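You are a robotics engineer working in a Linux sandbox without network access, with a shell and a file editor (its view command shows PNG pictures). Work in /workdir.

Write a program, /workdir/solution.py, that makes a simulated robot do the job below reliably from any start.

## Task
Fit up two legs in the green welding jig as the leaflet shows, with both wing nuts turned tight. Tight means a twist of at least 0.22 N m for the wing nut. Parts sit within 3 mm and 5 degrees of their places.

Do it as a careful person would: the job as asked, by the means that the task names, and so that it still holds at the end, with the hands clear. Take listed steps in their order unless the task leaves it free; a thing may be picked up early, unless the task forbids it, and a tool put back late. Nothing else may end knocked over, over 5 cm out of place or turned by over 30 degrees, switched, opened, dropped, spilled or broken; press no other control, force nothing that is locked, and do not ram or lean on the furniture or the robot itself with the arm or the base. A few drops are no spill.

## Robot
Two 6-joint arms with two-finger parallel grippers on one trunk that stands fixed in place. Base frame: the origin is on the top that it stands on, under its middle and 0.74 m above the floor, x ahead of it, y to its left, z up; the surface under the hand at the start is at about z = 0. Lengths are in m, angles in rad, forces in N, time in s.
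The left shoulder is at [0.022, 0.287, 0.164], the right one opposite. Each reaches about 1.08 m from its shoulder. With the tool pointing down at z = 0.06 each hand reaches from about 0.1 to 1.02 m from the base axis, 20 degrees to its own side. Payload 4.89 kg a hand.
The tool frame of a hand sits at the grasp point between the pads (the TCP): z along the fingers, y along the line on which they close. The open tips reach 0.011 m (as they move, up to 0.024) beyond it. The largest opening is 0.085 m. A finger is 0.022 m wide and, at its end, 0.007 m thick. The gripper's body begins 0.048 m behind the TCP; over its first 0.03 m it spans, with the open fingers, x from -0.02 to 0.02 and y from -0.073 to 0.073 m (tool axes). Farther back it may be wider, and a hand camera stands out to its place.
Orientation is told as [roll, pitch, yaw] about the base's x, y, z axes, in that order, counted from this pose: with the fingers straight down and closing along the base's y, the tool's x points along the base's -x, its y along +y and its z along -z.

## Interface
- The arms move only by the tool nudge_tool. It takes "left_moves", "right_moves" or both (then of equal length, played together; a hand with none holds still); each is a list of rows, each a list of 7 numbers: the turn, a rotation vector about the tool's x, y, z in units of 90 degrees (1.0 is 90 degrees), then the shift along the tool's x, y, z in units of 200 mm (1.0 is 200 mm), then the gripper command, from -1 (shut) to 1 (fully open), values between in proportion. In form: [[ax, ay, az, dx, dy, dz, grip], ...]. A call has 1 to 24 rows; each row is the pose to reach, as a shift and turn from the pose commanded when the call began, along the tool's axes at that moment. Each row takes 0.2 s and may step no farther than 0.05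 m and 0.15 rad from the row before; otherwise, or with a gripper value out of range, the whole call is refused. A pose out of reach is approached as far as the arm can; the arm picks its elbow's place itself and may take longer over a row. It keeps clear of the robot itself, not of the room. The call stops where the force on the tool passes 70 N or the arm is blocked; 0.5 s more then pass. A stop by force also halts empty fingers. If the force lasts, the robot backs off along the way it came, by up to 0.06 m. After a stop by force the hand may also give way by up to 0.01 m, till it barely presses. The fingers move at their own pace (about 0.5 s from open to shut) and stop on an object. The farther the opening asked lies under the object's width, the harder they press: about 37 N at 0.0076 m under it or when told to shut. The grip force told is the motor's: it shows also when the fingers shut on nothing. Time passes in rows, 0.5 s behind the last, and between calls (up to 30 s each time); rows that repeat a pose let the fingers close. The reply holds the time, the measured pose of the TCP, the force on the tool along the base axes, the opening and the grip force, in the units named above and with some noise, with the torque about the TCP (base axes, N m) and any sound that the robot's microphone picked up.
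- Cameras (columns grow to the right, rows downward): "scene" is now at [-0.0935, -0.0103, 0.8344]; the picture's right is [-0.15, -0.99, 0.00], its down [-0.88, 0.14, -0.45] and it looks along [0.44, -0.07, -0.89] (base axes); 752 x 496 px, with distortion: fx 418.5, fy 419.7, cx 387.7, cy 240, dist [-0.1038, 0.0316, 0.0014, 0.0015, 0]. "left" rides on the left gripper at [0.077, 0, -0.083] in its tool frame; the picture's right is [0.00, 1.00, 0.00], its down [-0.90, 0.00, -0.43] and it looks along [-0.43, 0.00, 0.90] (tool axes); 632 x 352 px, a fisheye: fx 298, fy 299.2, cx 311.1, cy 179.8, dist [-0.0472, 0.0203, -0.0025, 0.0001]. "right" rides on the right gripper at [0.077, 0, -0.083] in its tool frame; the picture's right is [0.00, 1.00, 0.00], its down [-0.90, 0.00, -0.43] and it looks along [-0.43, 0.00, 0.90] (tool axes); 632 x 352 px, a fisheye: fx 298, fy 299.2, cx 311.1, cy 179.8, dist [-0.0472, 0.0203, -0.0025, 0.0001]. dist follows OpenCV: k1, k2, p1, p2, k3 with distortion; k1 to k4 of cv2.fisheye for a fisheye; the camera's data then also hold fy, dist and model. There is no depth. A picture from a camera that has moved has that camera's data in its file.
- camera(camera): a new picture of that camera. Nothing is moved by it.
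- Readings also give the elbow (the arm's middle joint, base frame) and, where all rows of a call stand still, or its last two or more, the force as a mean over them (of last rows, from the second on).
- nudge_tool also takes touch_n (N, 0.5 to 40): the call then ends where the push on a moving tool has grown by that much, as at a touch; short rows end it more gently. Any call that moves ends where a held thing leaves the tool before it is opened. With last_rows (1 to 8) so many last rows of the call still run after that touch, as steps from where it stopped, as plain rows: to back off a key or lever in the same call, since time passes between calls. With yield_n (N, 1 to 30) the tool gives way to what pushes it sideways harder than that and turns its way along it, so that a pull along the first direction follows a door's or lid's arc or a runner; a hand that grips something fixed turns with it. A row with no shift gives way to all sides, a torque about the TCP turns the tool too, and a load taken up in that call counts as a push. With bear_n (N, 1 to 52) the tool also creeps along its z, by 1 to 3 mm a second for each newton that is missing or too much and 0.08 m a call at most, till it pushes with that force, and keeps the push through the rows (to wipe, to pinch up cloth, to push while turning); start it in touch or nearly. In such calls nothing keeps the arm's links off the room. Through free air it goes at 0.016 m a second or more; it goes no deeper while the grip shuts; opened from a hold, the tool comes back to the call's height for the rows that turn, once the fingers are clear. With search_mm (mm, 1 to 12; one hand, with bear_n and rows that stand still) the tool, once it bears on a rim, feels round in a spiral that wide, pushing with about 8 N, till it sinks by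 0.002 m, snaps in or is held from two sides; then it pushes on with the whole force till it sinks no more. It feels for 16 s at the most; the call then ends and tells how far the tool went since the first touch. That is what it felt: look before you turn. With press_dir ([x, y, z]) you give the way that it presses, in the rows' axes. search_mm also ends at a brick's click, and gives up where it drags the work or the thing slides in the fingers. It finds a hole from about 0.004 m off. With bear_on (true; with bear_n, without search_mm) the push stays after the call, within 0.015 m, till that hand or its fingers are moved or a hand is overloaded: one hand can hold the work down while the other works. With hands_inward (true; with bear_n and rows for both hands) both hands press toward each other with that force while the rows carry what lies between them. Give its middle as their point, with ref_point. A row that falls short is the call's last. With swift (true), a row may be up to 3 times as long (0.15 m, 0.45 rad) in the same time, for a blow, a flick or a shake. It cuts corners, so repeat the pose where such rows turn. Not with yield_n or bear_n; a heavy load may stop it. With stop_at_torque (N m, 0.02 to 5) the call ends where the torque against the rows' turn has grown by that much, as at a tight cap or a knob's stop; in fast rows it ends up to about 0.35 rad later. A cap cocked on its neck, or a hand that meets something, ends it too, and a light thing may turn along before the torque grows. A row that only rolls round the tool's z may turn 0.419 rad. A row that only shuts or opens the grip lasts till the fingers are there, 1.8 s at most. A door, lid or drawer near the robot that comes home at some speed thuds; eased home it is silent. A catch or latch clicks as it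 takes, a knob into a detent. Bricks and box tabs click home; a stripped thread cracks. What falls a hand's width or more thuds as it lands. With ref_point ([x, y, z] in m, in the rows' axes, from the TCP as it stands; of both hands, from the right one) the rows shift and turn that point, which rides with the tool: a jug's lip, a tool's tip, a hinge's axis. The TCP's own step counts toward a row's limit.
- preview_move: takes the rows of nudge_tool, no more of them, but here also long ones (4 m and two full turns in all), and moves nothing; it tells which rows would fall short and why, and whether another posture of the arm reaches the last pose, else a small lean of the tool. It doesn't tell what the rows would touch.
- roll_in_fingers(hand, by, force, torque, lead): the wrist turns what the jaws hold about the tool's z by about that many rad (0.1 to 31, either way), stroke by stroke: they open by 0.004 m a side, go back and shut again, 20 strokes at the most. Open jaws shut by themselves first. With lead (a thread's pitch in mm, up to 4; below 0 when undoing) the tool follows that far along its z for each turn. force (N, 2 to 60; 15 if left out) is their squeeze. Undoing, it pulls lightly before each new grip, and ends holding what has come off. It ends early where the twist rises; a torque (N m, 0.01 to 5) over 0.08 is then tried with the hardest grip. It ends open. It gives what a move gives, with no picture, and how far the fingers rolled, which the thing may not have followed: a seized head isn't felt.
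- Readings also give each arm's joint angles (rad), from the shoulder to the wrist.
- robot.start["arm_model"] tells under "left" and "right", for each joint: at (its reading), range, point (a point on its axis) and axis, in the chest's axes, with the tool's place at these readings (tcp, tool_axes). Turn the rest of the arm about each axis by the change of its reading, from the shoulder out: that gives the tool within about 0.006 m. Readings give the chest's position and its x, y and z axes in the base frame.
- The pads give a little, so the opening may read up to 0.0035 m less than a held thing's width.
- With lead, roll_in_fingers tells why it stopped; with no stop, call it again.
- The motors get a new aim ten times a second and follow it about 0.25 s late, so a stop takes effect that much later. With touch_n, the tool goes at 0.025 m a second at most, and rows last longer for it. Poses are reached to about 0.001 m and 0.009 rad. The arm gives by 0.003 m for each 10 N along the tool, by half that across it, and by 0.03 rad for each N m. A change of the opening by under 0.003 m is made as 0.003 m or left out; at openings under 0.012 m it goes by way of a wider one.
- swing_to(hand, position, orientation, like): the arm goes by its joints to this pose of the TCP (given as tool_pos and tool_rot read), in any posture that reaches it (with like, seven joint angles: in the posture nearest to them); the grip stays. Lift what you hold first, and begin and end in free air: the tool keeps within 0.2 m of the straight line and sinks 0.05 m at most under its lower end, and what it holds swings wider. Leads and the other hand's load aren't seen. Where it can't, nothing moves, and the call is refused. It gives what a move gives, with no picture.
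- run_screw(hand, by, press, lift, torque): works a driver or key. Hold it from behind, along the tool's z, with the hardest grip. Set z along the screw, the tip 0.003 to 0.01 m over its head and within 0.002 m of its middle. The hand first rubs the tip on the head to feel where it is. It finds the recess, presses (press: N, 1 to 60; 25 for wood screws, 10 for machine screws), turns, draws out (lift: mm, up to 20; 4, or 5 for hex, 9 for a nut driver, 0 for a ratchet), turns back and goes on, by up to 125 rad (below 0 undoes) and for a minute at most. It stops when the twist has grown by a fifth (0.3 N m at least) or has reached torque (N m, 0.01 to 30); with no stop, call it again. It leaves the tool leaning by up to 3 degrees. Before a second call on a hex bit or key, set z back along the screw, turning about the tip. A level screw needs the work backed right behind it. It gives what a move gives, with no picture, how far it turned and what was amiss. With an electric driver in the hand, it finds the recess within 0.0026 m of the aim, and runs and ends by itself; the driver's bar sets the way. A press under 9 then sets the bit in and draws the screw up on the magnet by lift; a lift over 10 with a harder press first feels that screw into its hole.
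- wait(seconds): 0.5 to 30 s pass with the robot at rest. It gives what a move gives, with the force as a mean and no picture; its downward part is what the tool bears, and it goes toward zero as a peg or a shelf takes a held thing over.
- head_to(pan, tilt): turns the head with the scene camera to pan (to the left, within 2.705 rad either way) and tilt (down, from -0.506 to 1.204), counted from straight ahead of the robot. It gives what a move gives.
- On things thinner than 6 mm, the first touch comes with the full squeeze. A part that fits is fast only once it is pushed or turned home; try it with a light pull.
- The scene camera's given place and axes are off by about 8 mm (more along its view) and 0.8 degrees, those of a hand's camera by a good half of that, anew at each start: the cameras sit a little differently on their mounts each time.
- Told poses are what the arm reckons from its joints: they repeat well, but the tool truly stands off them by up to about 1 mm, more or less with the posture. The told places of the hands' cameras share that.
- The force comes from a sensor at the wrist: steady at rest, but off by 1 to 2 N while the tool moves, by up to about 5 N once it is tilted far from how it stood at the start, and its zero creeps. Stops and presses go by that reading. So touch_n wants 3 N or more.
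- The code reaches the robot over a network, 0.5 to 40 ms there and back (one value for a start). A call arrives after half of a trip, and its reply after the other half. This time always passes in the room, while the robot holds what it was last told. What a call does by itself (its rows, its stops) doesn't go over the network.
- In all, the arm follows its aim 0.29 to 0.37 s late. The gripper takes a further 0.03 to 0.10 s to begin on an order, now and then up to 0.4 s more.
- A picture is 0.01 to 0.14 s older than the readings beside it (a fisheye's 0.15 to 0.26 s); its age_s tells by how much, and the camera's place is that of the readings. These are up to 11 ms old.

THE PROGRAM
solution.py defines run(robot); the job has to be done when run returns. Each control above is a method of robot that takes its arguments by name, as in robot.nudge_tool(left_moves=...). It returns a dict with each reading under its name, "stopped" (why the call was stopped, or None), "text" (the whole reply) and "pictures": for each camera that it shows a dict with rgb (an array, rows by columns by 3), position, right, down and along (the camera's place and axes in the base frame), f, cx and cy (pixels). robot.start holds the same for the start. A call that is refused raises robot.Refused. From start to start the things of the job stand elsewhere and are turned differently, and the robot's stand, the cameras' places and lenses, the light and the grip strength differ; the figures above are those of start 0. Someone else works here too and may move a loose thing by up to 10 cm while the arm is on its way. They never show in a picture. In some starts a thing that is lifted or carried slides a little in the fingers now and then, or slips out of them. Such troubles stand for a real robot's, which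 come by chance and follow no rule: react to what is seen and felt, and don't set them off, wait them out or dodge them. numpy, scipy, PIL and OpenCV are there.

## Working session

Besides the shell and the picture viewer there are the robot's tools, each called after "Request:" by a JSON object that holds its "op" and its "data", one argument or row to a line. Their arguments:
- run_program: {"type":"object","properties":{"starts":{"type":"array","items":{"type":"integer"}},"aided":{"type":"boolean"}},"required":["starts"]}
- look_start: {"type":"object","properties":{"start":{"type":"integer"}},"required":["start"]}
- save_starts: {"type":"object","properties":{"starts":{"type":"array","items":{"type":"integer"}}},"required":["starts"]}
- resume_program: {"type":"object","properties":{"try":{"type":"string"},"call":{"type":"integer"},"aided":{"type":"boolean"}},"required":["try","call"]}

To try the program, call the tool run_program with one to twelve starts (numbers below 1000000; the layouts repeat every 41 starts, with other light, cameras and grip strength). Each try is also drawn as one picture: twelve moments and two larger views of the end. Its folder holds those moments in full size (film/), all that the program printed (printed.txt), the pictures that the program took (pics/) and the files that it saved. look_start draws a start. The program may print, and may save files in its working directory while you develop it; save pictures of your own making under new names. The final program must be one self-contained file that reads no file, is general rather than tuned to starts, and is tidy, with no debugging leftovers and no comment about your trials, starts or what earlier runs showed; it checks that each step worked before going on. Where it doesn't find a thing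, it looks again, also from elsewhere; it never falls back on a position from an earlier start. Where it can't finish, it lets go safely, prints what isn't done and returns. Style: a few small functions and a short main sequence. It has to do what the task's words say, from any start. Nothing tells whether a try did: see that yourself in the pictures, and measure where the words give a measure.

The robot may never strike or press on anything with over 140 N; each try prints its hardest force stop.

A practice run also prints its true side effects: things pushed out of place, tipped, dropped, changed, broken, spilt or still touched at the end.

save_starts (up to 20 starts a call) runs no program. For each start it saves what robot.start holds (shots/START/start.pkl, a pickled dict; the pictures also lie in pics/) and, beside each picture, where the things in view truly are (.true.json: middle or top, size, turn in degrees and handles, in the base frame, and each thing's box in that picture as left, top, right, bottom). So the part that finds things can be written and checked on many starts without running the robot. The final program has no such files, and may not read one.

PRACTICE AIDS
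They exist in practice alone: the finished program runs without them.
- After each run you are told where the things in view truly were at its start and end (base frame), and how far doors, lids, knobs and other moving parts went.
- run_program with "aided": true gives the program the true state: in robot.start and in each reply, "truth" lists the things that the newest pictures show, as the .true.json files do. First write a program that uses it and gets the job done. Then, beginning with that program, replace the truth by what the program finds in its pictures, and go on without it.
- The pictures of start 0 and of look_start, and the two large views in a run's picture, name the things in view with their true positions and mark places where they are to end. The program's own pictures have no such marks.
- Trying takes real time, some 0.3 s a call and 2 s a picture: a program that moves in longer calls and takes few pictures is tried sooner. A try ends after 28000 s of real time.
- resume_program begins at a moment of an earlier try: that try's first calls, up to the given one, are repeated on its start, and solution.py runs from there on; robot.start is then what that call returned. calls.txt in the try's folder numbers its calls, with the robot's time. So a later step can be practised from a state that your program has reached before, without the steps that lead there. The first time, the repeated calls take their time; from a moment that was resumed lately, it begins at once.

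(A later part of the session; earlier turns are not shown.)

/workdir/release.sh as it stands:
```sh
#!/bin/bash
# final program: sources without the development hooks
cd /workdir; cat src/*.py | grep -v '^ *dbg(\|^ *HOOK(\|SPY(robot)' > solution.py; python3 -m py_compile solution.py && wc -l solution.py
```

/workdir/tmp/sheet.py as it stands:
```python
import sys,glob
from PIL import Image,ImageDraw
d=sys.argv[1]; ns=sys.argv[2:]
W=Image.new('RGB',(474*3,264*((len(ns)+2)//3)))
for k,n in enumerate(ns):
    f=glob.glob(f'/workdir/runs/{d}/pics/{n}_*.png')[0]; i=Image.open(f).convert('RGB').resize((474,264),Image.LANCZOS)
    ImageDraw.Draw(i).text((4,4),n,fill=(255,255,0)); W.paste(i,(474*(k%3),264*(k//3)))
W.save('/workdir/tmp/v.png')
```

Request:
{"op": "run_program", "data": {
  "starts": [4101,4108,4115,4122,4130,4137],
  "aided": false
}}

```text
start 4101: the program ran to its end; ended at 2002 s after 912 calls; force stops 0; side effects: none; picture: runs/052_start4101/film.png
truly, at the start (base frame, m): fixing plate middle [0.386, 0.35, 0.02], turned -100.0 degrees; short bar middle [0.185, 0.377, 0.008], turned -78.0 degrees; short bar middle [0.352, 0.177, 0.008], turned -111.0 degrees; long bar middle [0.391, -0.25, 0.065], turned -89.0 degrees; clamp bridge middle [0.082, -0.159, 0.01], turned -75.0 degrees; fixing plate middle [0.371, 0.261, 0.02], turned -100.0 degrees; short bar middle [0.104, 0.249, 0.008], turned -53.0 degrees; short bar middle [0.247, 0.22, 0.008], turned -54.0 degrees; long bar middle [0.392, -0.31, 0.065], turned -89.0 degrees; clamp bridge middle [0.277, -0.298, 0.01], turned 154.0 degrees; wing nut middle [0.179, -0.351, 0.009], turned -20.0 degrees; wing nut middle [0.159, -0.238, 0.009], turned 101.0 degrees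; leaflet middle [0.565, 0.051, 0.133], turned -86.0 degrees; post block middle [0.391, -0.28, 0.014], turned -89.0 degrees; plate stand middle [0.379, 0.305, 0.012], turned -100.0 degrees
truly, at the end (base frame, m): fixing plate middle [0.293, -0.077, 0.026], turned 0.0 degrees; short bar middle [0.281, -0.04, 0.032], turned -98.0 degrees; short bar middle [0.33, 0.089, 0.032], turned 180.0 degrees; long bar middle [0.33, -0.04, 0.084], turned -180.0 degrees; clamp bridge middle [0.292, -0.076, 0.038], turned 135.0 degrees; fixing plate middle [0.294, 0.077, 0.026], turned 90.0 degrees; short bar middle [0.33, -0.089, 0.032], turned 0.0 degrees; short bar middle [0.28, 0.04, 0.032], turned 90.0 degrees; long bar middle [0.33, 0.04, 0.084], turned -90.0 degrees; clamp bridge middle [0.292, 0.077, 0.038], turned 45.0 degrees; wing nut middle [0.293, -0.077, 0.06], turned 125.0 degrees; wing nut middle [0.293, 0.077, 0.06], turned 22.0 degrees; plate stand middle [0.379, 0.305, 0.012], turned -100.0 degrees; post block middle [0.391, -0.28, 0.014], turned -89.0 degrees
Trouble with a fixing plate: it slipped from the fingers.
Trouble with a short bar: stopped in row 13 (left hand): the held thing left the tool; the commanded pose is now the measured one.
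Trouble with a short bar: stopped in row 5 (left hand): the held thing left the tool; the commanded pose is now the measured one.
Trouble with a short bar: the fingers did not close on it.
Trouble with a short bar: stopped in row 5 (left hand): the held thing left the tool; the commanded pose is now the measured one.
Trouble with a wing nut: stopped in row 4 (right hand): the held thing left the tool; the commanded pose is now the measured one.
Trouble with a wing nut: the fingers met something on the way down.
Trouble with a wing nut: the fingers met something on the way down.
Trouble with a wing nut: stopped in row 8 (right hand): the held thing left the tool; the commanded pose is now the measured one.
Trouble with a wing nut: it slipped from the fingers.

start 4108: the program ran to its end; ended at 1544 s after 693 calls; force stops 0; side effects: none; picture: runs/052_start4108/film.png
truly, at the start (base frame, m): fixing plate middle [0.392, 0.359, 0.02], turned -73.0 degrees; short bar middle [0.288, 0.385, 0.008], turned -106.0 degrees; short bar middle [0.369, 0.205, 0.008], turned -80.0 degrees; long bar middle [0.493, -0.202, 0.065], turned -98.0 degrees; clamp bridge middle [0.171, -0.251, 0.01], turned -71.0 degrees; fixing plate middle [0.419, 0.273, 0.02], turned -73.0 degrees; short bar middle [0.235, 0.245, 0.008], turned -81.0 degrees; short bar middle [0.17, 0.145, 0.008], turned -119.0 degrees; long bar middle [0.485, -0.261, 0.065], turned -98.0 degrees; clamp bridge middle [0.47, -0.032, 0.01], turned -139.0 degrees; wing nut middle [0.367, -0.284, 0.009], turned 67.0 degrees; wing nut middle [0.491, -0.38, 0.009], turned 158.0 degrees; post block middle [0.489, -0.231, 0.014], turned -98.0 degrees; leaflet middle [0.657, 0.077, 0.133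], turned -88.0 degrees; plate stand middle [0.406, 0.316, 0.012], turned -73.0 degrees
truly, at the end (base frame, m): fixing plate middle [0.343, 0.078, 0.026], turned -89.0 degrees; short bar middle [0.33, -0.04, 0.032], turned 90.0 degrees; short bar middle [0.38, 0.089, 0.032], turned -180.0 degrees; long bar middle [0.38, -0.04, 0.084], turned -90.0 degrees; clamp bridge middle [0.342, -0.076, 0.038], turned -45.0 degrees; fixing plate middle [0.343, -0.077, 0.026], turned -1.0 degrees; short bar middle [0.38, -0.09, 0.032], turned 0.0 degrees; short bar middle [0.331, 0.04, 0.032], turned 90.0 degrees; long bar middle [0.38, 0.04, 0.084], turned 180.0 degrees; clamp bridge middle [0.343, 0.078, 0.038], turned -135.0 degrees; wing nut middle [0.343, 0.077, 0.06], turned -173.0 degrees; wing nut middle [0.343, -0.077, 0.06], turned 53.0 degrees; plate stand middle [0.406, 0.316, 0.012], turned -73.0 degrees; post block middle [0.487, -0.232, 0.014], turned -99.0 degrees
Trouble with a wing nut: stopped in row 14 (right hand): the held thing left the tool; the commanded pose is now the measured one.
Trouble with a long bar: it did not go home.
Trouble with a long bar: it did not go home.

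start 4115: the program ran to its end; ended at 1744 s after 765 calls; force stops 0; side effects: none; picture: runs/052_start4115/film.png
truly, at the start (base frame, m): fixing plate middle [0.468, 0.28, 0.02], turned -72.0 degrees; short bar middle [0.345, 0.358, 0.008], turned -54.0 degrees; short bar middle [0.223, 0.26, 0.008], turned -114.0 degrees; long bar middle [0.469, -0.306, 0.065], turned -107.0 degrees; clamp bridge middle [0.216, -0.399, 0.01], turned 54.0 degrees; fixing plate middle [0.496, 0.194, 0.02], turned -72.0 degrees; short bar middle [0.156, 0.098, 0.008], turned -117.0 degrees; short bar middle [0.24, 0.187, 0.008], turned -57.0 degrees; long bar middle [0.452, -0.363, 0.065], turned -107.0 degrees; clamp bridge middle [0.17, -0.014, 0.01], turned 116.0 degrees; wing nut middle [0.364, -0.275, 0.009], turned 153.0 degrees; wing nut middle [0.49, -0.229, 0.009], turned -8.0 degrees; leaflet middle [0.654, -0.025, 0.133], turned -92.0 degrees; post block middle [0.46, -0.335, 0.014], turned -107.0 degrees; plate stand middle [0.482, 0.237, 0.012], turned -72.0 degrees
truly, at the end (base frame, m): fixing plate middle [0.342, 0.027, 0.026], turned -91.0 degrees; short bar middle [0.331, -0.01, 0.032], turned -90.0 degrees; short bar middle [0.38, -0.14, 0.032], turned 0.0 degrees; long bar middle [0.38, -0.09, 0.084], turned -90.0 degrees; clamp bridge middle [0.342, -0.128, 0.038], turned -45.0 degrees; fixing plate middle [0.343, -0.128, 0.026], turned -91.0 degrees; short bar middle [0.38, 0.039, 0.032], turned 0.0 degrees; short bar middle [0.331, -0.09, 0.032], turned 56.0 degrees; long bar middle [0.38, -0.01, 0.084], turned -90.0 degrees; clamp bridge middle [0.343, 0.027, 0.038], turned 45.0 degrees; wing nut middle [0.343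, 0.027, 0.06], turned -139.0 degrees; wing nut middle [0.343, -0.127, 0.06], turned 64.0 degrees; post block middle [0.461, -0.335, 0.014], turned -107.0 degrees; plate stand middle [0.482, 0.237, 0.012], turned -72.0 degrees
Trouble with a short bar: the fingers did not close on it.
Trouble with a short bar: stopped in row 8 (left hand): the held thing left the tool; the commanded pose is now the measured one.
Trouble with a short bar: no way to take it was found.
Trouble with a short bar: it slipped from the fingers.
Trouble with a wing nut: stopped in row 5 (right hand): the held thing left the tool; the commanded pose is now the measured one.

start 4122: the program ran to its end; ended at 1334 s after 639 calls; force stops 1, the hardest at 70 N; side effects: none; picture: runs/052_start4122/film.png
truly, at the start (base frame, m): fixing plate middle [0.383, 0.26, 0.02], turned -87.0 degrees; short bar middle [0.198, 0.288, 0.008], turned -116.0 degrees; short bar middle [0.358, 0.097, 0.008], turned -102.0 degrees; long bar middle [0.461, -0.324, 0.065], turned -111.0 degrees; clamp bridge middle [0.147, -0.15, 0.01], turned 64.0 degrees; fixing plate middle [0.388, 0.171, 0.02], turned -87.0 degrees; short bar middle [0.211, 0.149, 0.008], turned -96.0 degrees; short bar middle [0.176, 0.076, 0.008], turned -55.0 degrees; long bar middle [0.439, -0.38, 0.065], turned -111.0 degrees; clamp bridge middle [0.26, -0.571, 0.01], turned 106.0 degrees; wing nut middle [0.44, -0.463, 0.009], turned -130.0 degrees; wing nut middle [0.475, -0.232, 0.009], turned 53.0 degrees; leaflet middle [0.624, 0.008, 0.133], turned -86.0 degrees; post block middle [0.45, -0.352, 0.014], turned -111.0 degrees; plate stand middle [0.385, 0.215, 0.012], turned -87.0 degrees
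truly, at the end (base frame, m): fixing plate middle [0.343, -0.023, 0.026], turned -90.0 degrees; short bar middle [0.379, -0.189, 0.032], turned 0.0 degrees; short bar middle [0.331, -0.14, 0.032], turned -90.0 degrees; long bar middle [0.38, -0.14, 0.084], turned 0.0 degrees; clamp bridge middle [0.342, -0.023, 0.038], turned 45.0 degrees; fixing plate middle [0.343, -0.177, 0.026], turned -90.0 degrees; short bar middle [0.33, -0.06, 0.032], turned 90.0 degrees; short bar middle [0.38, -0.011, 0.032], turned 0.0 degrees; long bar middle [0.38, -0.06, 0.084], turned 90.0 degrees; clamp bridge middle [0.342, -0.176, 0.038], turned 135.0 degrees; wing nut middle [0.343, -0.023, 0.06], turned 130.0 degrees; wing nut middle [0.343, -0.177, 0.06], turned 87.0 degrees; post block middle [0.449, -0.352, 0.014], turned -111.0 degrees; plate stand middle [0.385, 0.215, 0.012], turned -87.0 degrees
Trouble with a short bar: it slipped from the fingers.
Trouble with a clamp bridge: it slipped from the fingers.

start 4130: the program ran to its end; ended at 1512 s after 681 calls; force stops 0; side effects: none; picture: runs/052_start4130/film.png
truly, at the start (base frame, m): fixing plate middle [0.456, 0.264, 0.02], turned -122.0 degrees; short bar middle [0.134, 0.284, 0.008], turned -69.0 degrees; short bar middle [0.233, 0.271, 0.008], turned -82.0 degrees; long bar middle [0.338, -0.342, 0.065], turned -117.0 degrees; clamp bridge middle [0.494, -0.255, 0.01], turned 109.0 degrees; fixing plate middle [0.408, 0.188, 0.02], turned -122.0 degrees; short bar middle [0.224, 0.229, 0.008], turned -82.0 degrees; short bar middle [0.14, 0.075, 0.008], turned -94.0 degrees; long bar middle [0.311, -0.396, 0.065], turned -117.0 degrees; clamp bridge middle [0.293, -0.237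, 0.01], turned -26.0 degrees; wing nut middle [0.139, -0.086, 0.009], turned -107.0 degrees; wing nut middle [0.48, -0.442, 0.009], turned -174.0 degrees; leaflet middle [0.656, -0.105, 0.133], turned -91.0 degrees; plate stand middle [0.432, 0.226, 0.012], turned -122.0 degrees; post block middle [0.325, -0.369, 0.014], turned -117.0 degrees
truly, at the end (base frame, m): fixing plate middle [0.343, -0.128, 0.026], turned -91.0 degrees; short bar middle [0.38, -0.139, 0.032], turned 0.0 degrees; short bar middle [0.331, -0.09, 0.032], turned 90.0 degrees; long bar middle [0.38, -0.09, 0.084], turned -90.0 degrees; clamp bridge middle [0.343, 0.026, 0.038], turned -135.0 degrees; fixing plate middle [0.343, 0.027, 0.026], turned -90.0 degrees; short bar middle [0.38, 0.04, 0.032], turned 0.0 degrees; short bar middle [0.331, -0.01, 0.032], turned -90.0 degrees; long bar middle [0.38, -0.01, 0.084], turned -90.0 degrees; clamp bridge middle [0.344, -0.127, 0.038], turned 135.0 degrees; wing nut middle [0.343, -0.127, 0.06], turned -57.0 degrees; wing nut middle [0.343, 0.027, 0.06], turned 95.0 degrees; post block middle [0.325, -0.369, 0.014], turned -117.0 degrees; plate stand middle [0.432, 0.226, 0.012], turned -122.0 degrees
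Trouble with a short bar: it slipped from the fingers.
Trouble with a wing nut: it slipped from the fingers.
Trouble with a wing nut: the fingers did not close on it.
Trouble with a wing nut: stopped in row 7 (right hand): the held thing left the tool; the commanded pose is now the measured one.

start 4137: the program ran to its end; ended at 1381 s after 663 calls; force stops 0; side effects: none; picture: runs/052_start4137/film.png
truly, at the start (base frame, m): fixing plate middle [0.294, 0.246, 0.02], turned -99.0 degrees; short bar middle [0.233, 0.363, 0.008], turned -94.0 degrees; short bar middle [0.176, 0.277, 0.008], turned -64.0 degrees; long bar middle [0.302, -0.317, 0.065], turned -120.0 degrees; clamp bridge middle [0.039, -0.23, 0.01], turned 54.0 degrees; fixing plate middle [0.28, 0.157, 0.02], turned -99.0 degrees; short bar middle [0.074, 0.187, 0.008], turned -120.0 degrees; short bar middle [0.09, 0.1, 0.008], turned -124.0 degrees; long bar middle [0.272, -0.369, 0.065], turned -120.0 degrees; clamp bridge middle [0.368, -0.092, 0.01], turned 139.0 degrees; wing nut middle [0.171, -0.357, 0.009], turned -166.0 degrees; wing nut middle [0.094, -0.133, 0.009], turned 13.0 degrees; leaflet middle [0.548, -0.115, 0.133], turned -86.0 degrees; post block middle [0.287, -0.343, 0.014], turned -120.0 degrees; plate stand middle [0.287, 0.202, 0.012], turned -99.0 degrees
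truly, at the end (base frame, m): fixing plate middle [0.243, 0.027, 0.026], turned 0.0 degrees; short bar middle [0.28, 0.04, 0.032], turned -180.0 degrees; short bar middle [0.231, -0.09, 0.032], turned 90.0 degrees; long bar middle [0.28, -0.01, 0.084], turned 180.0 degrees; clamp bridge middle [0.244, -0.127, 0.038], turned 135.0 degrees; fixing plate middle [0.243, -0.127, 0.026], turned 0.0 degrees; short bar middle [0.23, -0.01, 0.032], turned -90.0 degrees; short bar middle [0.28, -0.14, 0.032], turned 0.0 degrees; long bar middle [0.28, -0.09, 0.084], turned 180.0 degrees; clamp bridge middle [0.242, 0.028, 0.038], turned 45.0 degrees; wing nut middle [0.243, -0.127, 0.06], turned -57.0 degrees; wing nut middle [0.243, 0.027, 0.06], turned 151.0 degrees; post block middle [0.286, -0.342, 0.014], turned -120.0 degrees
Trouble with a wing nut: the fingers did not close on it.
Trouble with a wing nut: the fingers met something on the way down.
Trouble with a wing nut: it is not where it was.
```

```bash
cd /workdir; cat > tmp/dur.py <<'E'
import sys
L=[l.split() for l in open(f'/workdir/runs/{sys.argv[1]}/calls.txt')]
a=int(sys.argv[2]) if len(sys.argv)>2 else 57
t0=0;out=[]
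for l in L:
    n,t,k=int(l[0]),float(l[1]),l[3]
    if k=='wait' or n<a: t0=t; continue
    out.append(f'[{n}]' if k=='camera' else f'{(t-t0)*10:.0f}')
    t0=t
print(' '.join(out))
E
python3 tmp/dur.py 052_start4122; echo; python3 tmp/dur.py 052_start4108 590; ls runs/052_start4108/pics | grep png | tail -n 16 | tr '\n' ' '
```

```text
[57] 342 58 14 [62] 15 [65] 10 22 14 18 28 14 34 22 16 18 14 [78] 15 [81] 26 [84] 14 [87] 10 23 17 18 32 14 34 22 14 20 14 [100] 14 [103] 58 [106] 18 [109] 11 22 12 17 47 16 13 34 23 18 20 14 [123] 16 [126] 34 [129] 14 [132] 10 22 12 18 28 14 34 22 19 20 14 [145] 14 [148] 51 50 24 [153] 14 [156] 11 22 11 17 12 18 46 12 [166] 30 [169] 31 [172] 48 34 [176] 19 [179] 58 34 [183] 14 [186] 11 22 12 18 24 14 34 21 19 22 16 [199] 16 [202] 89 22 54 22 [208] 55 52 14 [213] 10 22 14 18 54 54 22 10 16 24 12 20 56 18 50 36 [231] 49 45 14 [236] 10 22 12 18 46 13 34 22 16 23 14 [249] 14 [252] 52 10 [256] 16 [259] 10 22 16 18 24 12 34 22 16 22 15 [272] 14 [275] 101 14 [279] 20 [282] 11 22 12 18 54 22 10 15 24 12 20 54 18 [297] 14 [300] 11 21 12 15 13 17 23 [309] 30 [312] 49 48 [316] 35 [319] 34 [322] 42 [325] 14 [328] 11 22 12 18 54 8 12 22 22 17 19 17 [342] 16 [345] 348 46 [349] 30 [352] 11 22 12 18 52 50 16 10 16 22 12 22 83 [367] 47 [370] 10 22 18 18 54 22 10 16 21 12 22 81 54 14 [386] 15 [389] 10 22 12 18 49 43 14 8 20 51 54 16 44 16 14 53 12 44 16 14 54 12 44 16 14 54 12 44 16 12 54 12 44 16 14 54 11 44 16 14 54 12 44 16 14 54 12 44 16 12 54 12 44 16 12 54 12 44 16 14 54 11 45 15 14 54 14 44 16 14 14 11 13 21 15 [466] 15 [469] 262 [472] 27 [475] 10 22 18 18 26 10 16 23 12 20 40 [488] 38 [491] 10 22 12 18 55 21 10 16 23 12 20 56 54 14 [507] 14 [510] 10 22 12 18 46 42 8 17 51 53 17 44 16 11 54 17 44 16 13 55 11 44 16 14 54 12 44 16 14 54 12 44 16 14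 54 12 44 16 14 54 12 44 16 14 53 13 43 16 14 54 14 44 16 14 54 14 44 16 12 54 12 44 16 14 54 11 45 15 14 20 12 12 12 17 15 [587] 14 [590] 38 [593] 16 [596] 10 22 12 18 55 35 14 34 22 16 20 16 [610] 17 [613] 58 24 [617] 16 [620] 11 22 12 18 40 14 34 22 20 20 18 [633] 18 [636] 13 52 18

168 15 14 14 22 13 55 37 10 15 12 23 19 [604] 17 [607] 11 22 13 18 45 15 12 22 169 12 15 12 23 168 13 16 22 11 43 10 12 13 23 20 [633] 32 [636] 19 [639] 49 35 [643] 35 [646] 52 [649] 16 [652] 10 23 12 19 51 49 14 34 23 17 18 17 [666] 17 [669] 40 [672] 17 [675] 11 22 13 18 23 14 35 22 15 18 17 [688] 16 [691] 14 40
629_right.png 660_right.png 663_right.png 690_right.png 693_right.png 696_right.png 700_right.png 703_right.png 706_right.png 709_right.png 723_right.png 726_right.png 730_right.png 733_right.png 746_right.png 749_right.png 
```

```bash
cd /workdir; cat > tmp/probe.py <<'E'
def run(robot):
    s = robot.start
    print(s.get("stopped"), [(k, s[k]) for k in s if k.endswith(("force", "tool_pos", "gap")) or k == "t"])
E
cp tmp/probe.py solution.py; sed -n '345p' runs/052_start4122/calls.txt
```

```text
345 619.1 s camera
```

Request:
{"op": "resume_program", "data": {
  "try": "052_start4122",
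  "call": 516,
  "aided": true
}}

```text
start 4122: the program ran to its end; ended at 1060 s after 0 calls; force stops 0; side effects: fu nut1 is still touched; picture: runs/053_start4122/film.png
truly, at the start (base frame, m): fixing plate middle [0.383, 0.26, 0.02], turned -87.0 degrees; short bar middle [0.198, 0.288, 0.008], turned -116.0 degrees; short bar middle [0.358, 0.097, 0.008], turned -102.0 degrees; long bar middle [0.461, -0.324, 0.065], turned -111.0 degrees; clamp bridge middle [0.147, -0.15, 0.01], turned 64.0 degrees; fixing plate middle [0.388, 0.171, 0.02], turned -87.0 degrees; short bar middle [0.211, 0.149, 0.008], turned -96.0 degrees; short bar middle [0.176, 0.076, 0.008], turned -55.0 degrees; long bar middle [0.439, -0.38, 0.065], turned -111.0 degrees; clamp bridge middle [0.26, -0.571, 0.01], turned 106.0 degrees; wing nut middle [0.44, -0.463, 0.009], turned -130.0 degrees; wing nut middle [0.475, -0.232, 0.009], turned 53.0 degrees; leaflet middle [0.624, 0.008, 0.133], turned -86.0 degrees; post block middle [0.45, -0.352, 0.014], turned -111.0 degrees; plate stand middle [0.385, 0.215, 0.012], turned -87.0 degrees
truly, at the end (base frame, m): fixing plate middle [0.343, -0.023, 0.026], turned -90.0 degrees; short bar middle [0.379, -0.189, 0.032], turned 0.0 degrees; short bar middle [0.331, -0.14, 0.032], turned -90.0 degrees; long bar middle [0.461, -0.324, 0.065], turned -111.0 degrees; clamp bridge middle [0.342, -0.023, 0.038], turned 45.0 degrees; fixing plate middle [0.343, -0.177, 0.026], turned -90.0 degrees; short bar middle [0.33, -0.06, 0.032], turned 90.0 degrees; short bar middle [0.38, -0.011, 0.032], turned 0.0 degrees; long bar middle [0.439, -0.38, 0.065], turned -111.0 degrees; clamp bridge middle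 [0.342, -0.176, 0.038], turned 135.0 degrees; wing nut middle [0.343, -0.023, 0.06], turned 130.0 degrees; wing nut middle [0.341, -0.178, 0.078], turned 90.0 degrees; post block middle [0.45, -0.352, 0.014], turned -111.0 degrees; leaflet middle [0.624, 0.008, 0.133], turned -86.0 degrees; plate stand middle [0.385, 0.215, 0.012], turned -87.0 degrees
None [('t', 1060.1), ('left_tool_pos', [0.4198, 0.4697, 0.3701]), ('left_force', [0.4, 0.8, 0.2]), ('left_finger_gap', 0.0284), ('left_grasp_force', 0.1), ('right_tool_pos', [0.3413, -0.1764, 0.0937]), ('right_force', [-0.1, -0.1, 0.3]), ('right_finger_gap', 0.0168), ('right_grasp_force', 28.9)]
```

Request:
{"op": "resume_program", "data": {
  "try": "052_start4122",
  "call": 587,
  "aided": true
}}

```text
start 4122: the program ran to its end; ended at 1246 s after 0 calls; force stops 1, the hardest at 70 N; side effects: none; picture: runs/054_start4122/film.png
truly, at the start (base frame, m): fixing plate middle [0.383, 0.26, 0.02], turned -87.0 degrees; short bar middle [0.198, 0.288, 0.008], turned -116.0 degrees; short bar middle [0.358, 0.097, 0.008], turned -102.0 degrees; long bar middle [0.461, -0.324, 0.065], turned -111.0 degrees; clamp bridge middle [0.147, -0.15, 0.01], turned 64.0 degrees; fixing plate middle [0.388, 0.171, 0.02], turned -87.0 degrees; short bar middle [0.211, 0.149, 0.008], turned -96.0 degrees; short bar middle [0.176, 0.076, 0.008], turned -55.0 degrees; long bar middle [0.439, -0.38, 0.065], turned -111.0 degrees; clamp bridge middle [0.26, -0.571, 0.01], turned 106.0 degrees; wing nut middle [0.44, -0.463, 0.009], turned -130.0 degrees; wing nut middle [0.475, -0.232, 0.009], turned 53.0 degrees; leaflet middle [0.624, 0.008, 0.133], turned -86.0 degrees; post block middle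 [0.45, -0.352, 0.014], turned -111.0 degrees; plate stand middle [0.385, 0.215, 0.012], turned -87.0 degrees
truly, at the end (base frame, m): fixing plate middle [0.343, -0.023, 0.026], turned -90.0 degrees; short bar middle [0.379, -0.189, 0.032], turned 0.0 degrees; short bar middle [0.331, -0.14, 0.032], turned -90.0 degrees; long bar middle [0.461, -0.324, 0.065], turned -111.0 degrees; clamp bridge middle [0.342, -0.023, 0.038], turned 45.0 degrees; fixing plate middle [0.343, -0.177, 0.026], turned -90.0 degrees; short bar middle [0.33, -0.06, 0.032], turned 90.0 degrees; short bar middle [0.38, -0.011, 0.032], turned 0.0 degrees; long bar middle [0.439, -0.38, 0.065], turned -111.0 degrees; clamp bridge middle [0.342, -0.176, 0.038], turned 135.0 degrees; wing nut middle [0.343, -0.023, 0.06], turned 130.0 degrees; wing nut middle [0.343, -0.177, 0.06], turned 87.0 degrees; post block middle [0.45, -0.352, 0.014], turned -111.0 degrees; leaflet middle [0.624, 0.008, 0.133], turned -86.0 degrees; plate stand middle [0.385, 0.215, 0.012], turned -87.0 degrees
None [('t', 1246.0), ('left_tool_pos', [0.4199, 0.4695, 0.3701]), ('left_force', [-0.4, 0.8, -0.1]), ('left_finger_gap', 0.0284), ('left_grasp_force', 0.0), ('right_tool_pos', [0.4111, -0.163, 0.1727]), ('right_force', [0.2, 0.1, 0.5]), ('right_finger_gap', 0.022), ('right_grasp_force', 0.0)]
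```

Request:
{"op": "resume_program", "data": {
  "try": "052_start4122",
  "call": 524,
  "aided": true
}}

```text
start 4122: the program ran to its end; ended at 1082 s after 0 calls; force stops 1, the hardest at 70 N; side effects: fu nut1 is still touched; picture: runs/055_start4122/film.png
truly, at the start (base frame, m): fixing plate middle [0.383, 0.26, 0.02], turned -87.0 degrees; short bar middle [0.198, 0.288, 0.008], turned -116.0 degrees; short bar middle [0.358, 0.097, 0.008], turned -102.0 degrees; long bar middle [0.461, -0.324, 0.065], turned -111.0 degrees; clamp bridge middle [0.147, -0.15, 0.01], turned 64.0 degrees; fixing plate middle [0.388, 0.171, 0.02], turned -87.0 degrees; short bar middle [0.211, 0.149, 0.008], turned -96.0 degrees; short bar middle [0.176, 0.076, 0.008], turned -55.0 degrees; long bar middle [0.439, -0.38, 0.065], turned -111.0 degrees; clamp bridge middle [0.26, -0.571, 0.01], turned 106.0 degrees; wing nut middle [0.44, -0.463, 0.009], turned -130.0 degrees; wing nut middle [0.475, -0.232, 0.009], turned 53.0 degrees; leaflet middle [0.624, 0.008, 0.133], turned -86.0 degrees; post block middle [0.45, -0.352, 0.014], turned -111.0 degrees; plate stand middle [0.385, 0.215, 0.012], turned -87.0 degrees
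truly, at the end (base frame, m): fixing plate middle [0.343, -0.023, 0.026], turned -90.0 degrees; short bar middle [0.379, -0.189, 0.032], turned 0.0 degrees; short bar middle [0.331, -0.14, 0.032], turned -90.0 degrees; long bar middle [0.461, -0.324, 0.065], turned -111.0 degrees; clamp bridge middle [0.342, -0.023, 0.038], turned 45.0 degrees; fixing plate middle [0.343, -0.177, 0.026], turned -90.0 degrees; short bar middle [0.33, -0.06, 0.032], turned 90.0 degrees; short bar middle [0.38, -0.011, 0.032], turned 0.0 degrees; long bar middle [0.439, -0.38, 0.065], turned -111.0 degrees; clamp bridge middle [0.342, -0.176, 0.038], turned 135.0 degrees; wing nut middle [0.343, -0.023, 0.06], turned 130.0 degrees; wing nut middle [0.343, -0.177, 0.067], turned -97.0 degrees; post block middle [0.45, -0.352, 0.014], turned -111.0 degrees; leaflet middle [0.624, 0.008, 0.133], turned -86.0 degrees; plate stand middle [0.385, 0.215, 0.012], turned -87.0 degrees
None [('t', 1081.8), ('left_tool_pos', [0.4198, 0.4697, 0.3701]), ('left_force', [-0.6, 0.6, 0.3]), ('left_mean force', [-0.34, 0.58, 0.22]), ('left_finger_gap', 0.0284), ('left_grasp_force', 0.0), ('right_tool_pos', [0.3431, -0.177, 0.0825]), ('right_force', [1.5, 0.5, 0.6]), ('right_mean force', [0.82, 0.34, 0.62]), ('right_finger_gap', 0.0168), ('right_grasp_force', 28.7)]
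```

Request:
{"op": "resume_program", "data": {
  "try": "052_start4122",
  "call": 519,
  "aided": true
}}

```text
start 4122: the program ran to its end; ended at 1068 s after 0 calls; force stops 1, the hardest at 70 N; side effects: fu nut1 is still touched; picture: runs/056_start4122/film.png
truly, at the start (base frame, m): fixing plate middle [0.383, 0.26, 0.02], turned -87.0 degrees; short bar middle [0.198, 0.288, 0.008], turned -116.0 degrees; short bar middle [0.358, 0.097, 0.008], turned -102.0 degrees; long bar middle [0.461, -0.324, 0.065], turned -111.0 degrees; clamp bridge middle [0.147, -0.15, 0.01], turned 64.0 degrees; fixing plate middle [0.388, 0.171, 0.02], turned -87.0 degrees; short bar middle [0.211, 0.149, 0.008], turned -96.0 degrees; short bar middle [0.176, 0.076, 0.008], turned -55.0 degrees; long bar middle [0.439, -0.38, 0.065], turned -111.0 degrees; clamp bridge middle [0.26, -0.571, 0.01], turned 106.0 degrees; wing nut middle [0.44, -0.463, 0.009], turned -130.0 degrees; wing nut middle [0.475, -0.232, 0.009], turned 53.0 degrees; leaflet middle [0.624, 0.008, 0.133], turned -86.0 degrees; post block middle [0.45, -0.352, 0.014], turned -111.0 degrees; plate stand middle [0.385, 0.215, 0.012], turned -87.0 degrees
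truly, at the end (base frame, m): fixing plate middle [0.343, -0.023, 0.026], turned -90.0 degrees; short bar middle [0.379, -0.189, 0.032], turned 0.0 degrees; short bar middle [0.331, -0.14, 0.032], turned -90.0 degrees; long bar middle [0.461, -0.324, 0.065], turned -111.0 degrees; clamp bridge middle [0.342, -0.023, 0.038], turned 45.0 degrees; fixing plate middle [0.343, -0.177, 0.026], turned -90.0 degrees; short bar middle [0.33, -0.06, 0.032], turned 90.0 degrees; short bar middle [0.38, -0.011, 0.032], turned 0.0 degrees; long bar middle [0.439, -0.38, 0.065], turned -111.0 degrees; clamp bridge middle [0.342, -0.176, 0.038], turned 135.0 degrees; wing nut middle [0.343, -0.023, 0.06], turned 130.0 degrees; wing nut middle [0.343, -0.177, 0.067], turned 81.0 degrees; post block middle [0.45, -0.352, 0.014], turned -111.0 degrees; leaflet middle [0.624, 0.008, 0.133], turned -86.0 degrees; plate stand middle [0.385, 0.215, 0.012], turned -87.0 degrees
stopped in row 3 (right hand): it sank and bears again, or is held from two sides; the commanded pose is now the measured one [('t', 1067.7), ('left_tool_pos', [0.4198, 0.4697, 0.3701]), ('left_force', [-0.3, 0.5, 0.2]), ('left_mean force', [-0.29, 0.53, 0.19]), ('left_finger_gap', 0.0284), ('left_grasp_force', 0.0), ('right_tool_pos', [0.3426, -0.1755, 0.0837]), ('right_force', [0.8, 0.4, 0.5]), ('right_mean force', [-1.72, -0.38, 7.28]), ('right_finger_gap', 0.0168), ('right_grasp_force', 28.7)]
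```

Request:
{"op": "resume_program", "data": {
  "try": "052_start4122",
  "call": 518,
  "aided": true
}}

```text
start 4122: the program ran to its end; ended at 1063 s after 0 calls; force stops 1, the hardest at 70 N; side effects: fu nut1 is still touched; picture: runs/057_start4122/film.png
truly, at the start (base frame, m): fixing plate middle [0.383, 0.26, 0.02], turned -87.0 degrees; short bar middle [0.198, 0.288, 0.008], turned -116.0 degrees; short bar middle [0.358, 0.097, 0.008], turned -102.0 degrees; long bar middle [0.461, -0.324, 0.065], turned -111.0 degrees; clamp bridge middle [0.147, -0.15, 0.01], turned 64.0 degrees; fixing plate middle [0.388, 0.171, 0.02], turned -87.0 degrees; short bar middle [0.211, 0.149, 0.008], turned -96.0 degrees; short bar middle [0.176, 0.076, 0.008], turned -55.0 degrees; long bar middle [0.439, -0.38, 0.065], turned -111.0 degrees; clamp bridge middle [0.26, -0.571, 0.01], turned 106.0 degrees; wing nut middle [0.44, -0.463, 0.009], turned -130.0 degrees; wing nut middle [0.475, -0.232, 0.009], turned 53.0 degrees; leaflet middle [0.624, 0.008, 0.133], turned -86.0 degrees; post block middle [0.45, -0.352, 0.014], turned -111.0 degrees; plate stand middle [0.385, 0.215, 0.012], turned -87.0 degrees
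truly, at the end (base frame, m): fixing plate middle [0.343, -0.023, 0.026], turned -90.0 degrees; short bar middle [0.379, -0.189, 0.032], turned 0.0 degrees; short bar middle [0.331, -0.14, 0.032], turned -90.0 degrees; long bar middle [0.461, -0.324, 0.065], turned -111.0 degrees; clamp bridge middle [0.342, -0.023, 0.038], turned 45.0 degrees; fixing plate middle [0.343, -0.177, 0.026], turned -90.0 degrees; short bar middle [0.33, -0.06, 0.032], turned 90.0 degrees; short bar middle [0.38, -0.011, 0.032], turned 0.0 degrees; long bar middle [0.439, -0.38, 0.065], turned -111.0 degrees; clamp bridge middle [0.342, -0.176, 0.038], turned 135.0 degrees; wing nut middle [0.343, -0.023, 0.06], turned 130.0 degrees; wing nut middle [0.343, -0.177, 0.067], turned 81.0 degrees; post block middle [0.45, -0.352, 0.014], turned -111.0 degrees; leaflet middle [0.624, 0.008, 0.133], turned -86.0 degrees; plate stand middle [0.385, 0.215, 0.012], turned -87.0 degrees
stopped in row 6 (right hand): the force on the tool passed its limit at 70 N (the readings are from after the stop); the commanded pose is now the measured one [('t', 1062.6), ('left_tool_pos', [0.4198, 0.4697, 0.3701]), ('left_force', [-0.3, 0.5, 0.3]), ('left_finger_gap', 0.0284), ('left_grasp_force', 0.1), ('right_tool_pos', [0.3429, -0.1755, 0.084]), ('right_force', [-3.3, -1.4, -1.0]), ('right_finger_gap', 0.0168), ('right_grasp_force', 28.9)]
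```

```bash
cd /workdir; grep -h -B3 "search_mm" runs/04[05]*/dev.txt | grep -A3 "^#.* 1 {'touch_n': 8}" | grep "^#" | cut -c1-250 | sed 's/stopped in row/SIR/; s/the force on the tool changed.*/touch/' | head -24
```

```text
#405 t807.4 nudge r 1 {'touch_n': 8} [0.2428, 0.0278, 0.0917] [0.002, 0.0, 2.615] F [0.1, -0.1, -0.1] T [0.04, 0.0, 0.01] gap 0.0168 25.8
#406 t809.3 nudge r 6 {'touch_n': 8} [0.2422, 0.0276, 0.0824] [0.002, 0.0, 2.615] F [0.5, 0.4, 0.9] T [-0.02, 0.09, -0.01] gap 0.0168 25.6 SIR 6 (right hand): touch
#407 t817.6 nudge r 3 {'bear_n': 8, 'search_mm': 3} [0.2412, 0.028, 0.0803] [-0.014, 0.0, 2.616] F [0.1, -1.4, 0.7] T [0.11, -0.01, -0.01] gap 0.0168 26.2 the right tool went since the first touch: [-0.0009, 0.0002, -0.0018] SIR 3 (right h
#546 t1181.8 nudge l 1 {'touch_n': 8} [0.2434, -0.128, 0.0915] [0.005, 0.007, 0.0] F [0.8, -0.2, 0.0] T [0.0, 0.16, 0.03] gap 0.0168 26.1
#547 t1183.8 nudge l 6 {'touch_n': 8} [0.2433, -0.1279, 0.083] [-0.003, 0.0, -0.002] F [0.8, -0.5, 0.5] T [0.02, 0.16, 0.0] gap 0.0168 26.2 SIR 6 (left hand): touch
#548 t1188.4 nudge l 3 {'bear_n': 8, 'search_mm': 3} [0.2432, -0.1277, 0.0827] [-0.012, -0.007, 0.0] F [1.5, -2.1, 0.8] T [0.08, 0.14, 0.0] gap 0.0168 25.2 the left tool went since the first touch: [-0.0001, 0.0002, -0.0003] SIR 3 (left ha
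#399 t849.2 nudge r 1 {'touch_n': 8} [0.2937, -0.024, 0.0921] [0.0, 0.0, -2.615] F [0.3, -0.2, -0.7] T [0.03, 0.05, 0.01] gap 0.0167 23.1
#400 t851.0 nudge r 6 {'touch_n': 8} [0.2931, -0.0232, 0.0833] [-0.005, 0.0, -2.615] F [0.5, -0.2, 0.1] T [0.08, 0.09, 0.0] gap 0.0167 22.5 SIR 6 (right hand): touch
#401 t856.5 nudge r 3 {'bear_n': 8, 'search_mm': 3} [0.293, -0.023, 0.0828] [0.011, 0.004, -2.617] F [0.9, -0.7, 0.2] T [-0.03, 0.08, -0.01] gap 0.0167 22.6 the right tool went since the first touch: [-0.0002, 0.0004, -0.0005] SIR 3 (right
#523 t1167.1 nudge r 1 {'touch_n': 8} [0.2942, -0.1777, 0.0928] [-0.002, -0.005, 1.569] F [0.4, -0.2, -0.9] T [0.02, 0.06, 0.0] gap 0.0167 22.5
#524 t1169.0 nudge r 7 {'touch_n': 8} [0.2929, -0.1774, 0.083] [0.0, -0.005, 1.569] F [-3.2, 0.5, 1.0] T [0.05, 0.15, -0.03] gap 0.0167 22.8 SIR 7 (right hand): touch
#525 t1174.8 nudge r 3 {'bear_n': 8, 'search_mm': 3} [0.2927, -0.1769, 0.082] [-0.011, 0.007, 1.576] F [0.1, 0.1, -0.6] T [0.03, 0.02, -0.01] gap 0.0167 22.7 the right tool went since the first touch: [-0.0003, 0.0006, -0.001] SIR 3 (right
#342 t642.6 nudge r 1 {'touch_n': 8} [0.3418, -0.0726, 0.0911] [0.005, -0.002, 2.095] F [-0.1, 0.0, 0.0] T [0.0, 0.01, 0.01] gap 0.0168 26.2
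#343 t644.3 nudge r 6 {'touch_n': 8} [0.3427, -0.0722, 0.084] [-0.007, -0.002, 2.094] F [2.6, 0.7, -0.5] T [0.13, 0.01, -0.02] gap 0.0168 25.7 SIR 6 (right hand): touch
#344 t649.3 nudge r 3 {'bear_n': 8, 'search_mm': 3} [0.3427, -0.0719, 0.0836] [0.002, 0.01, 2.103] F [0.7, -0.4, 0.9] T [0.06, 0.06, 0.03] gap 0.0168 25.3 the right tool went since the first touch: [-0.0001, 0.0004, -0.0004] SIR 3 (right h
#476 t953.7 nudge r 1 {'touch_n': 8} [0.3415, -0.2272, 0.0919] [0.002, -0.002, 2.095] F [-0.2, -0.1, 0.2] T [0.0, -0.03, 0.01] gap 0.0168 25.7
#477 t955.6 nudge r 6 {'touch_n': 8} [0.3429, -0.2268, 0.0837] [0.0, -0.002, 2.093] F [-0.2, -0.2, 0.4] T [0.07, -0.08, -0.01] gap 0.0168 25.7 SIR 6 (right hand): touch
#478 t960.1 nudge r 3 {'bear_n': 8, 'search_mm': 3} [0.3427, -0.2264, 0.0832] [0.0, 0.012, 2.103] F [0.1, -0.3, 0.4] T [0.09, 0.05, 0.05] gap 0.0168 25.7 the right tool went since the first touch: [-0.0001, 0.0004, -0.0005] SIR 3 (right ha
#343 t682.5 nudge r 1 {'touch_n': 8} [0.3418, 0.2256, 0.0918] [0.0, -0.005, -2.622] F [-0.2, -0.6, -0.6] T [0.08, -0.02, 0.02] gap 0.0167 32.6
#344 t684.6 nudge r 6 {'touch_n': 8} [0.3421, 0.2264, 0.0833] [0.0, 0.002, -2.615] F [-0.1, -1.1, 0.1] T [0.14, 0.0, 0.01] gap 0.0167 32.8 SIR 6 (right hand): touch
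#345 t689.8 nudge r 3 {'bear_n': 8, 'search_mm': 3} [0.342, 0.2266, 0.083] [0.007, 0.0, -2.607] F [0.2, -1.2, 0.5] T [0.09, -0.01, 0.01] gap 0.0167 32.8 the right tool went since the first touch: [0.0, 0.0002, -0.0003] SIR 3 (right hand): 
#548 t1248.9 nudge r 1 {'touch_n': 8} [0.3428, 0.0714, 0.0925] [0.0, -0.003, 1.047] F [0.9, -0.1, -0.6] T [0.04, 0.14, 0.01] gap 0.0167 32.6
#549 t1250.9 nudge r 6 {'touch_n': 8} [0.3418, 0.0712, 0.0832] [0.0, -0.003, 1.047] F [0.7, -0.7, 0.7] T [0.17, 0.11, -0.01] gap 0.0167 32.2 SIR 6 (right hand): touch
#550 t1256.1 nudge r 3 {'bear_n': 8, 'search_mm': 3} [0.3419, 0.0715, 0.083] [-0.003, 0.011, 1.054] F [0.5, -0.5, 0.6] T [-0.02, 0.14, 0.01] gap 0.0167 32.4 the right tool went since the first touch: [0.0001, 0.0003, -0.0002] SIR 3 (right 
```

```bash
cd /workdir; cat > solution.py <<'E'
def run(robot):
    def show(r): print(r["stopped"], r["t"], r["right_tool_pos"], r["right_tool_rot"], r["right_force"], r["right_wrist_torque"])
    show(robot.start)
    show(robot.nudge_tool(right_moves=[[0, 0, 0, 0, 0, 0.001 * k / 0.2, -1] for k in range(1, 15)], touch_n=4))
    show(robot.nudge_tool(right_moves=[[0, 0, 0, 0, 0, 0, -1]] * 3, bear_n=8, search_mm=3))
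E
```

```text
(no output)
```

Request:
{"op": "resume_program", "data": {
  "try": "052_start4122",
  "call": 517,
  "aided": true
}}

```text
start 4122: the program ran to its end; ended at 1068 s after 2 calls; force stops 0; side effects: fu nut1 is still touched; picture: runs/058_start4122/film.png
truly, at the start (base frame, m): fixing plate middle [0.383, 0.26, 0.02], turned -87.0 degrees; short bar middle [0.198, 0.288, 0.008], turned -116.0 degrees; short bar middle [0.358, 0.097, 0.008], turned -102.0 degrees; long bar middle [0.461, -0.324, 0.065], turned -111.0 degrees; clamp bridge middle [0.147, -0.15, 0.01], turned 64.0 degrees; fixing plate middle [0.388, 0.171, 0.02], turned -87.0 degrees; short bar middle [0.211, 0.149, 0.008], turned -96.0 degrees; short bar middle [0.176, 0.076, 0.008], turned -55.0 degrees; long bar middle [0.439, -0.38, 0.065], turned -111.0 degrees; clamp bridge middle [0.26, -0.571, 0.01], turned 106.0 degrees; wing nut middle [0.44, -0.463, 0.009], turned -130.0 degrees; wing nut middle [0.475, -0.232, 0.009], turned 53.0 degrees; leaflet middle [0.624, 0.008, 0.133], turned -86.0 degrees; post block middle [0.45, -0.352, 0.014], turned -111.0 degrees; plate stand middle [0.385, 0.215, 0.012], turned -87.0 degrees
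truly, at the end (base frame, m): fixing plate middle [0.343, -0.023, 0.026], turned -90.0 degrees; short bar middle [0.379, -0.189, 0.032], turned 0.0 degrees; short bar middle [0.331, -0.14, 0.032], turned -90.0 degrees; long bar middle [0.461, -0.324, 0.065], turned -111.0 degrees; clamp bridge middle [0.342, -0.023, 0.038], turned 45.0 degrees; fixing plate middle [0.343, -0.177, 0.026], turned -90.0 degrees; short bar middle [0.33, -0.06, 0.032], turned 90.0 degrees; short bar middle [0.38, -0.011, 0.032], turned 0.0 degrees; long bar middle [0.439, -0.38, 0.065], turned -111.0 degrees; clamp bridge middle [0.342, -0.176, 0.038], turned 135.0 degrees; wing nut middle [0.343, -0.023, 0.06], turned 130.0 degrees; wing nut middle [0.343, -0.177, 0.067], turned 83.0 degrees; post block middle [0.45, -0.352, 0.014], turned -111.0 degrees; leaflet middle [0.624, 0.008, 0.133], turned -86.0 degrees; plate stand middle [0.385, 0.215, 0.012], turned -87.0 degrees
None 1060.9 [0.3413, -0.1764, 0.0916] [0.0, -0.003, 1.571] [0.1, 0.2, -0.2] [-0.05, 0.04, 0.01]
stopped in row 10 (right hand): the force on the tool changed by as much as was asked; the commanded pose now lies on the row's line, as far along as the tool got 1063.4 [0.341, -0.1765, 0.0847] [0.0, -0.003, 1.571] [0.1, 0.3, 0.5] [-0.07, 0.01, 0.01]
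stopped in row 3 (right hand): it sank and bears again, or is held from two sides; the commanded pose is now the measured one 1068.3 [0.3433, -0.1757, 0.083] [-0.002, 0.003, 1.571] [0.3, 1.8, -0.7] [-0.1, 0.04, 0.0]
```

```bash
cd /workdir; ./release.sh; python3 tmp/dur.py 052_start4108 555 | cut -c1-420; ls runs/052_start4108/pics | grep png | tail -n 22 | head -n 10| tr '\n' ' '; python3 tmp/sheet.py 052_start4108 626 629 660 663 690 693 706 709 726
```

```text
1237 solution.py
45 17 14 20 12 13 12 13 22 17 [566] 17 [569] 50 [572] 17 [575] 10 23 12 19 55 36 15 18 22 169 13 14 17 23 168 15 14 14 22 13 55 37 10 15 12 23 19 [604] 17 [607] 11 22 13 18 45 15 12 22 169 12 15 12 23 168 13 16 22 11 43 10 12 13 23 20 [633] 32 [636] 19 [639] 49 35 [643] 35 [646] 52 [649] 16 [652] 10 23 12 19 51 49 14 34 23 17 18 17 [666] 17 [669] 40 [672] 17 [675] 11 22 13 18 23 14 35 22 15 18 17 [688] 16 [691] 14 40
533_right.png 536_right.png 539_right.png 620_right.png 623_right.png 626_right.png 629_right.png 660_right.png 663_right.png 690_right.png 
```

View /workdir/tmp/v.png

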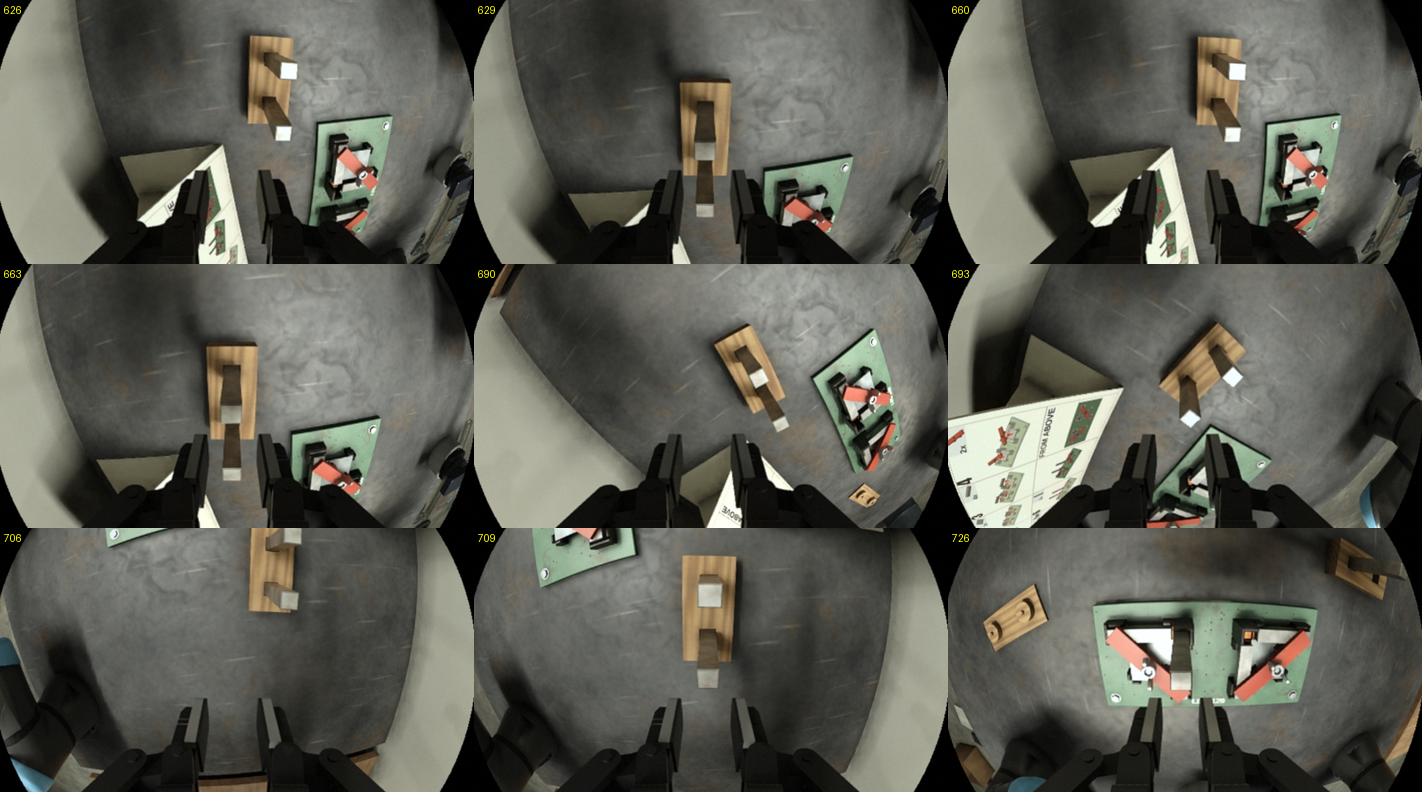

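```bash
cd /workdir; cat > solution.py <<'E'
def run(robot):
    def show(r): print(r["stopped"], r["t"], r["right_tool_pos"], r["right_tool_rot"], r["right_force"], r["right_wrist_torque"], r["right_finger_gap"])
    def bars():
        r = robot.camera(camera="right"); r2 = robot.camera(camera="scene")
        print([(t["centre"], t["yaw"], t["tilt"]) for t in r["truth"] if t["name"] == "long bar"])
    show(robot.start); bars()
    show(robot.nudge_tool(right_moves=[[0, 0, 0, 0, 0, 0.002 * k / 0.2, -1] for k in range(1, 15)], touch_n=8)); bars()
    show(robot.nudge_tool(right_moves=[[0, 0, 0, 0, 0, 0, -1]] * 8, bear_n=8, yield_n=3)); bars()
E
```

```text
(no output)
```

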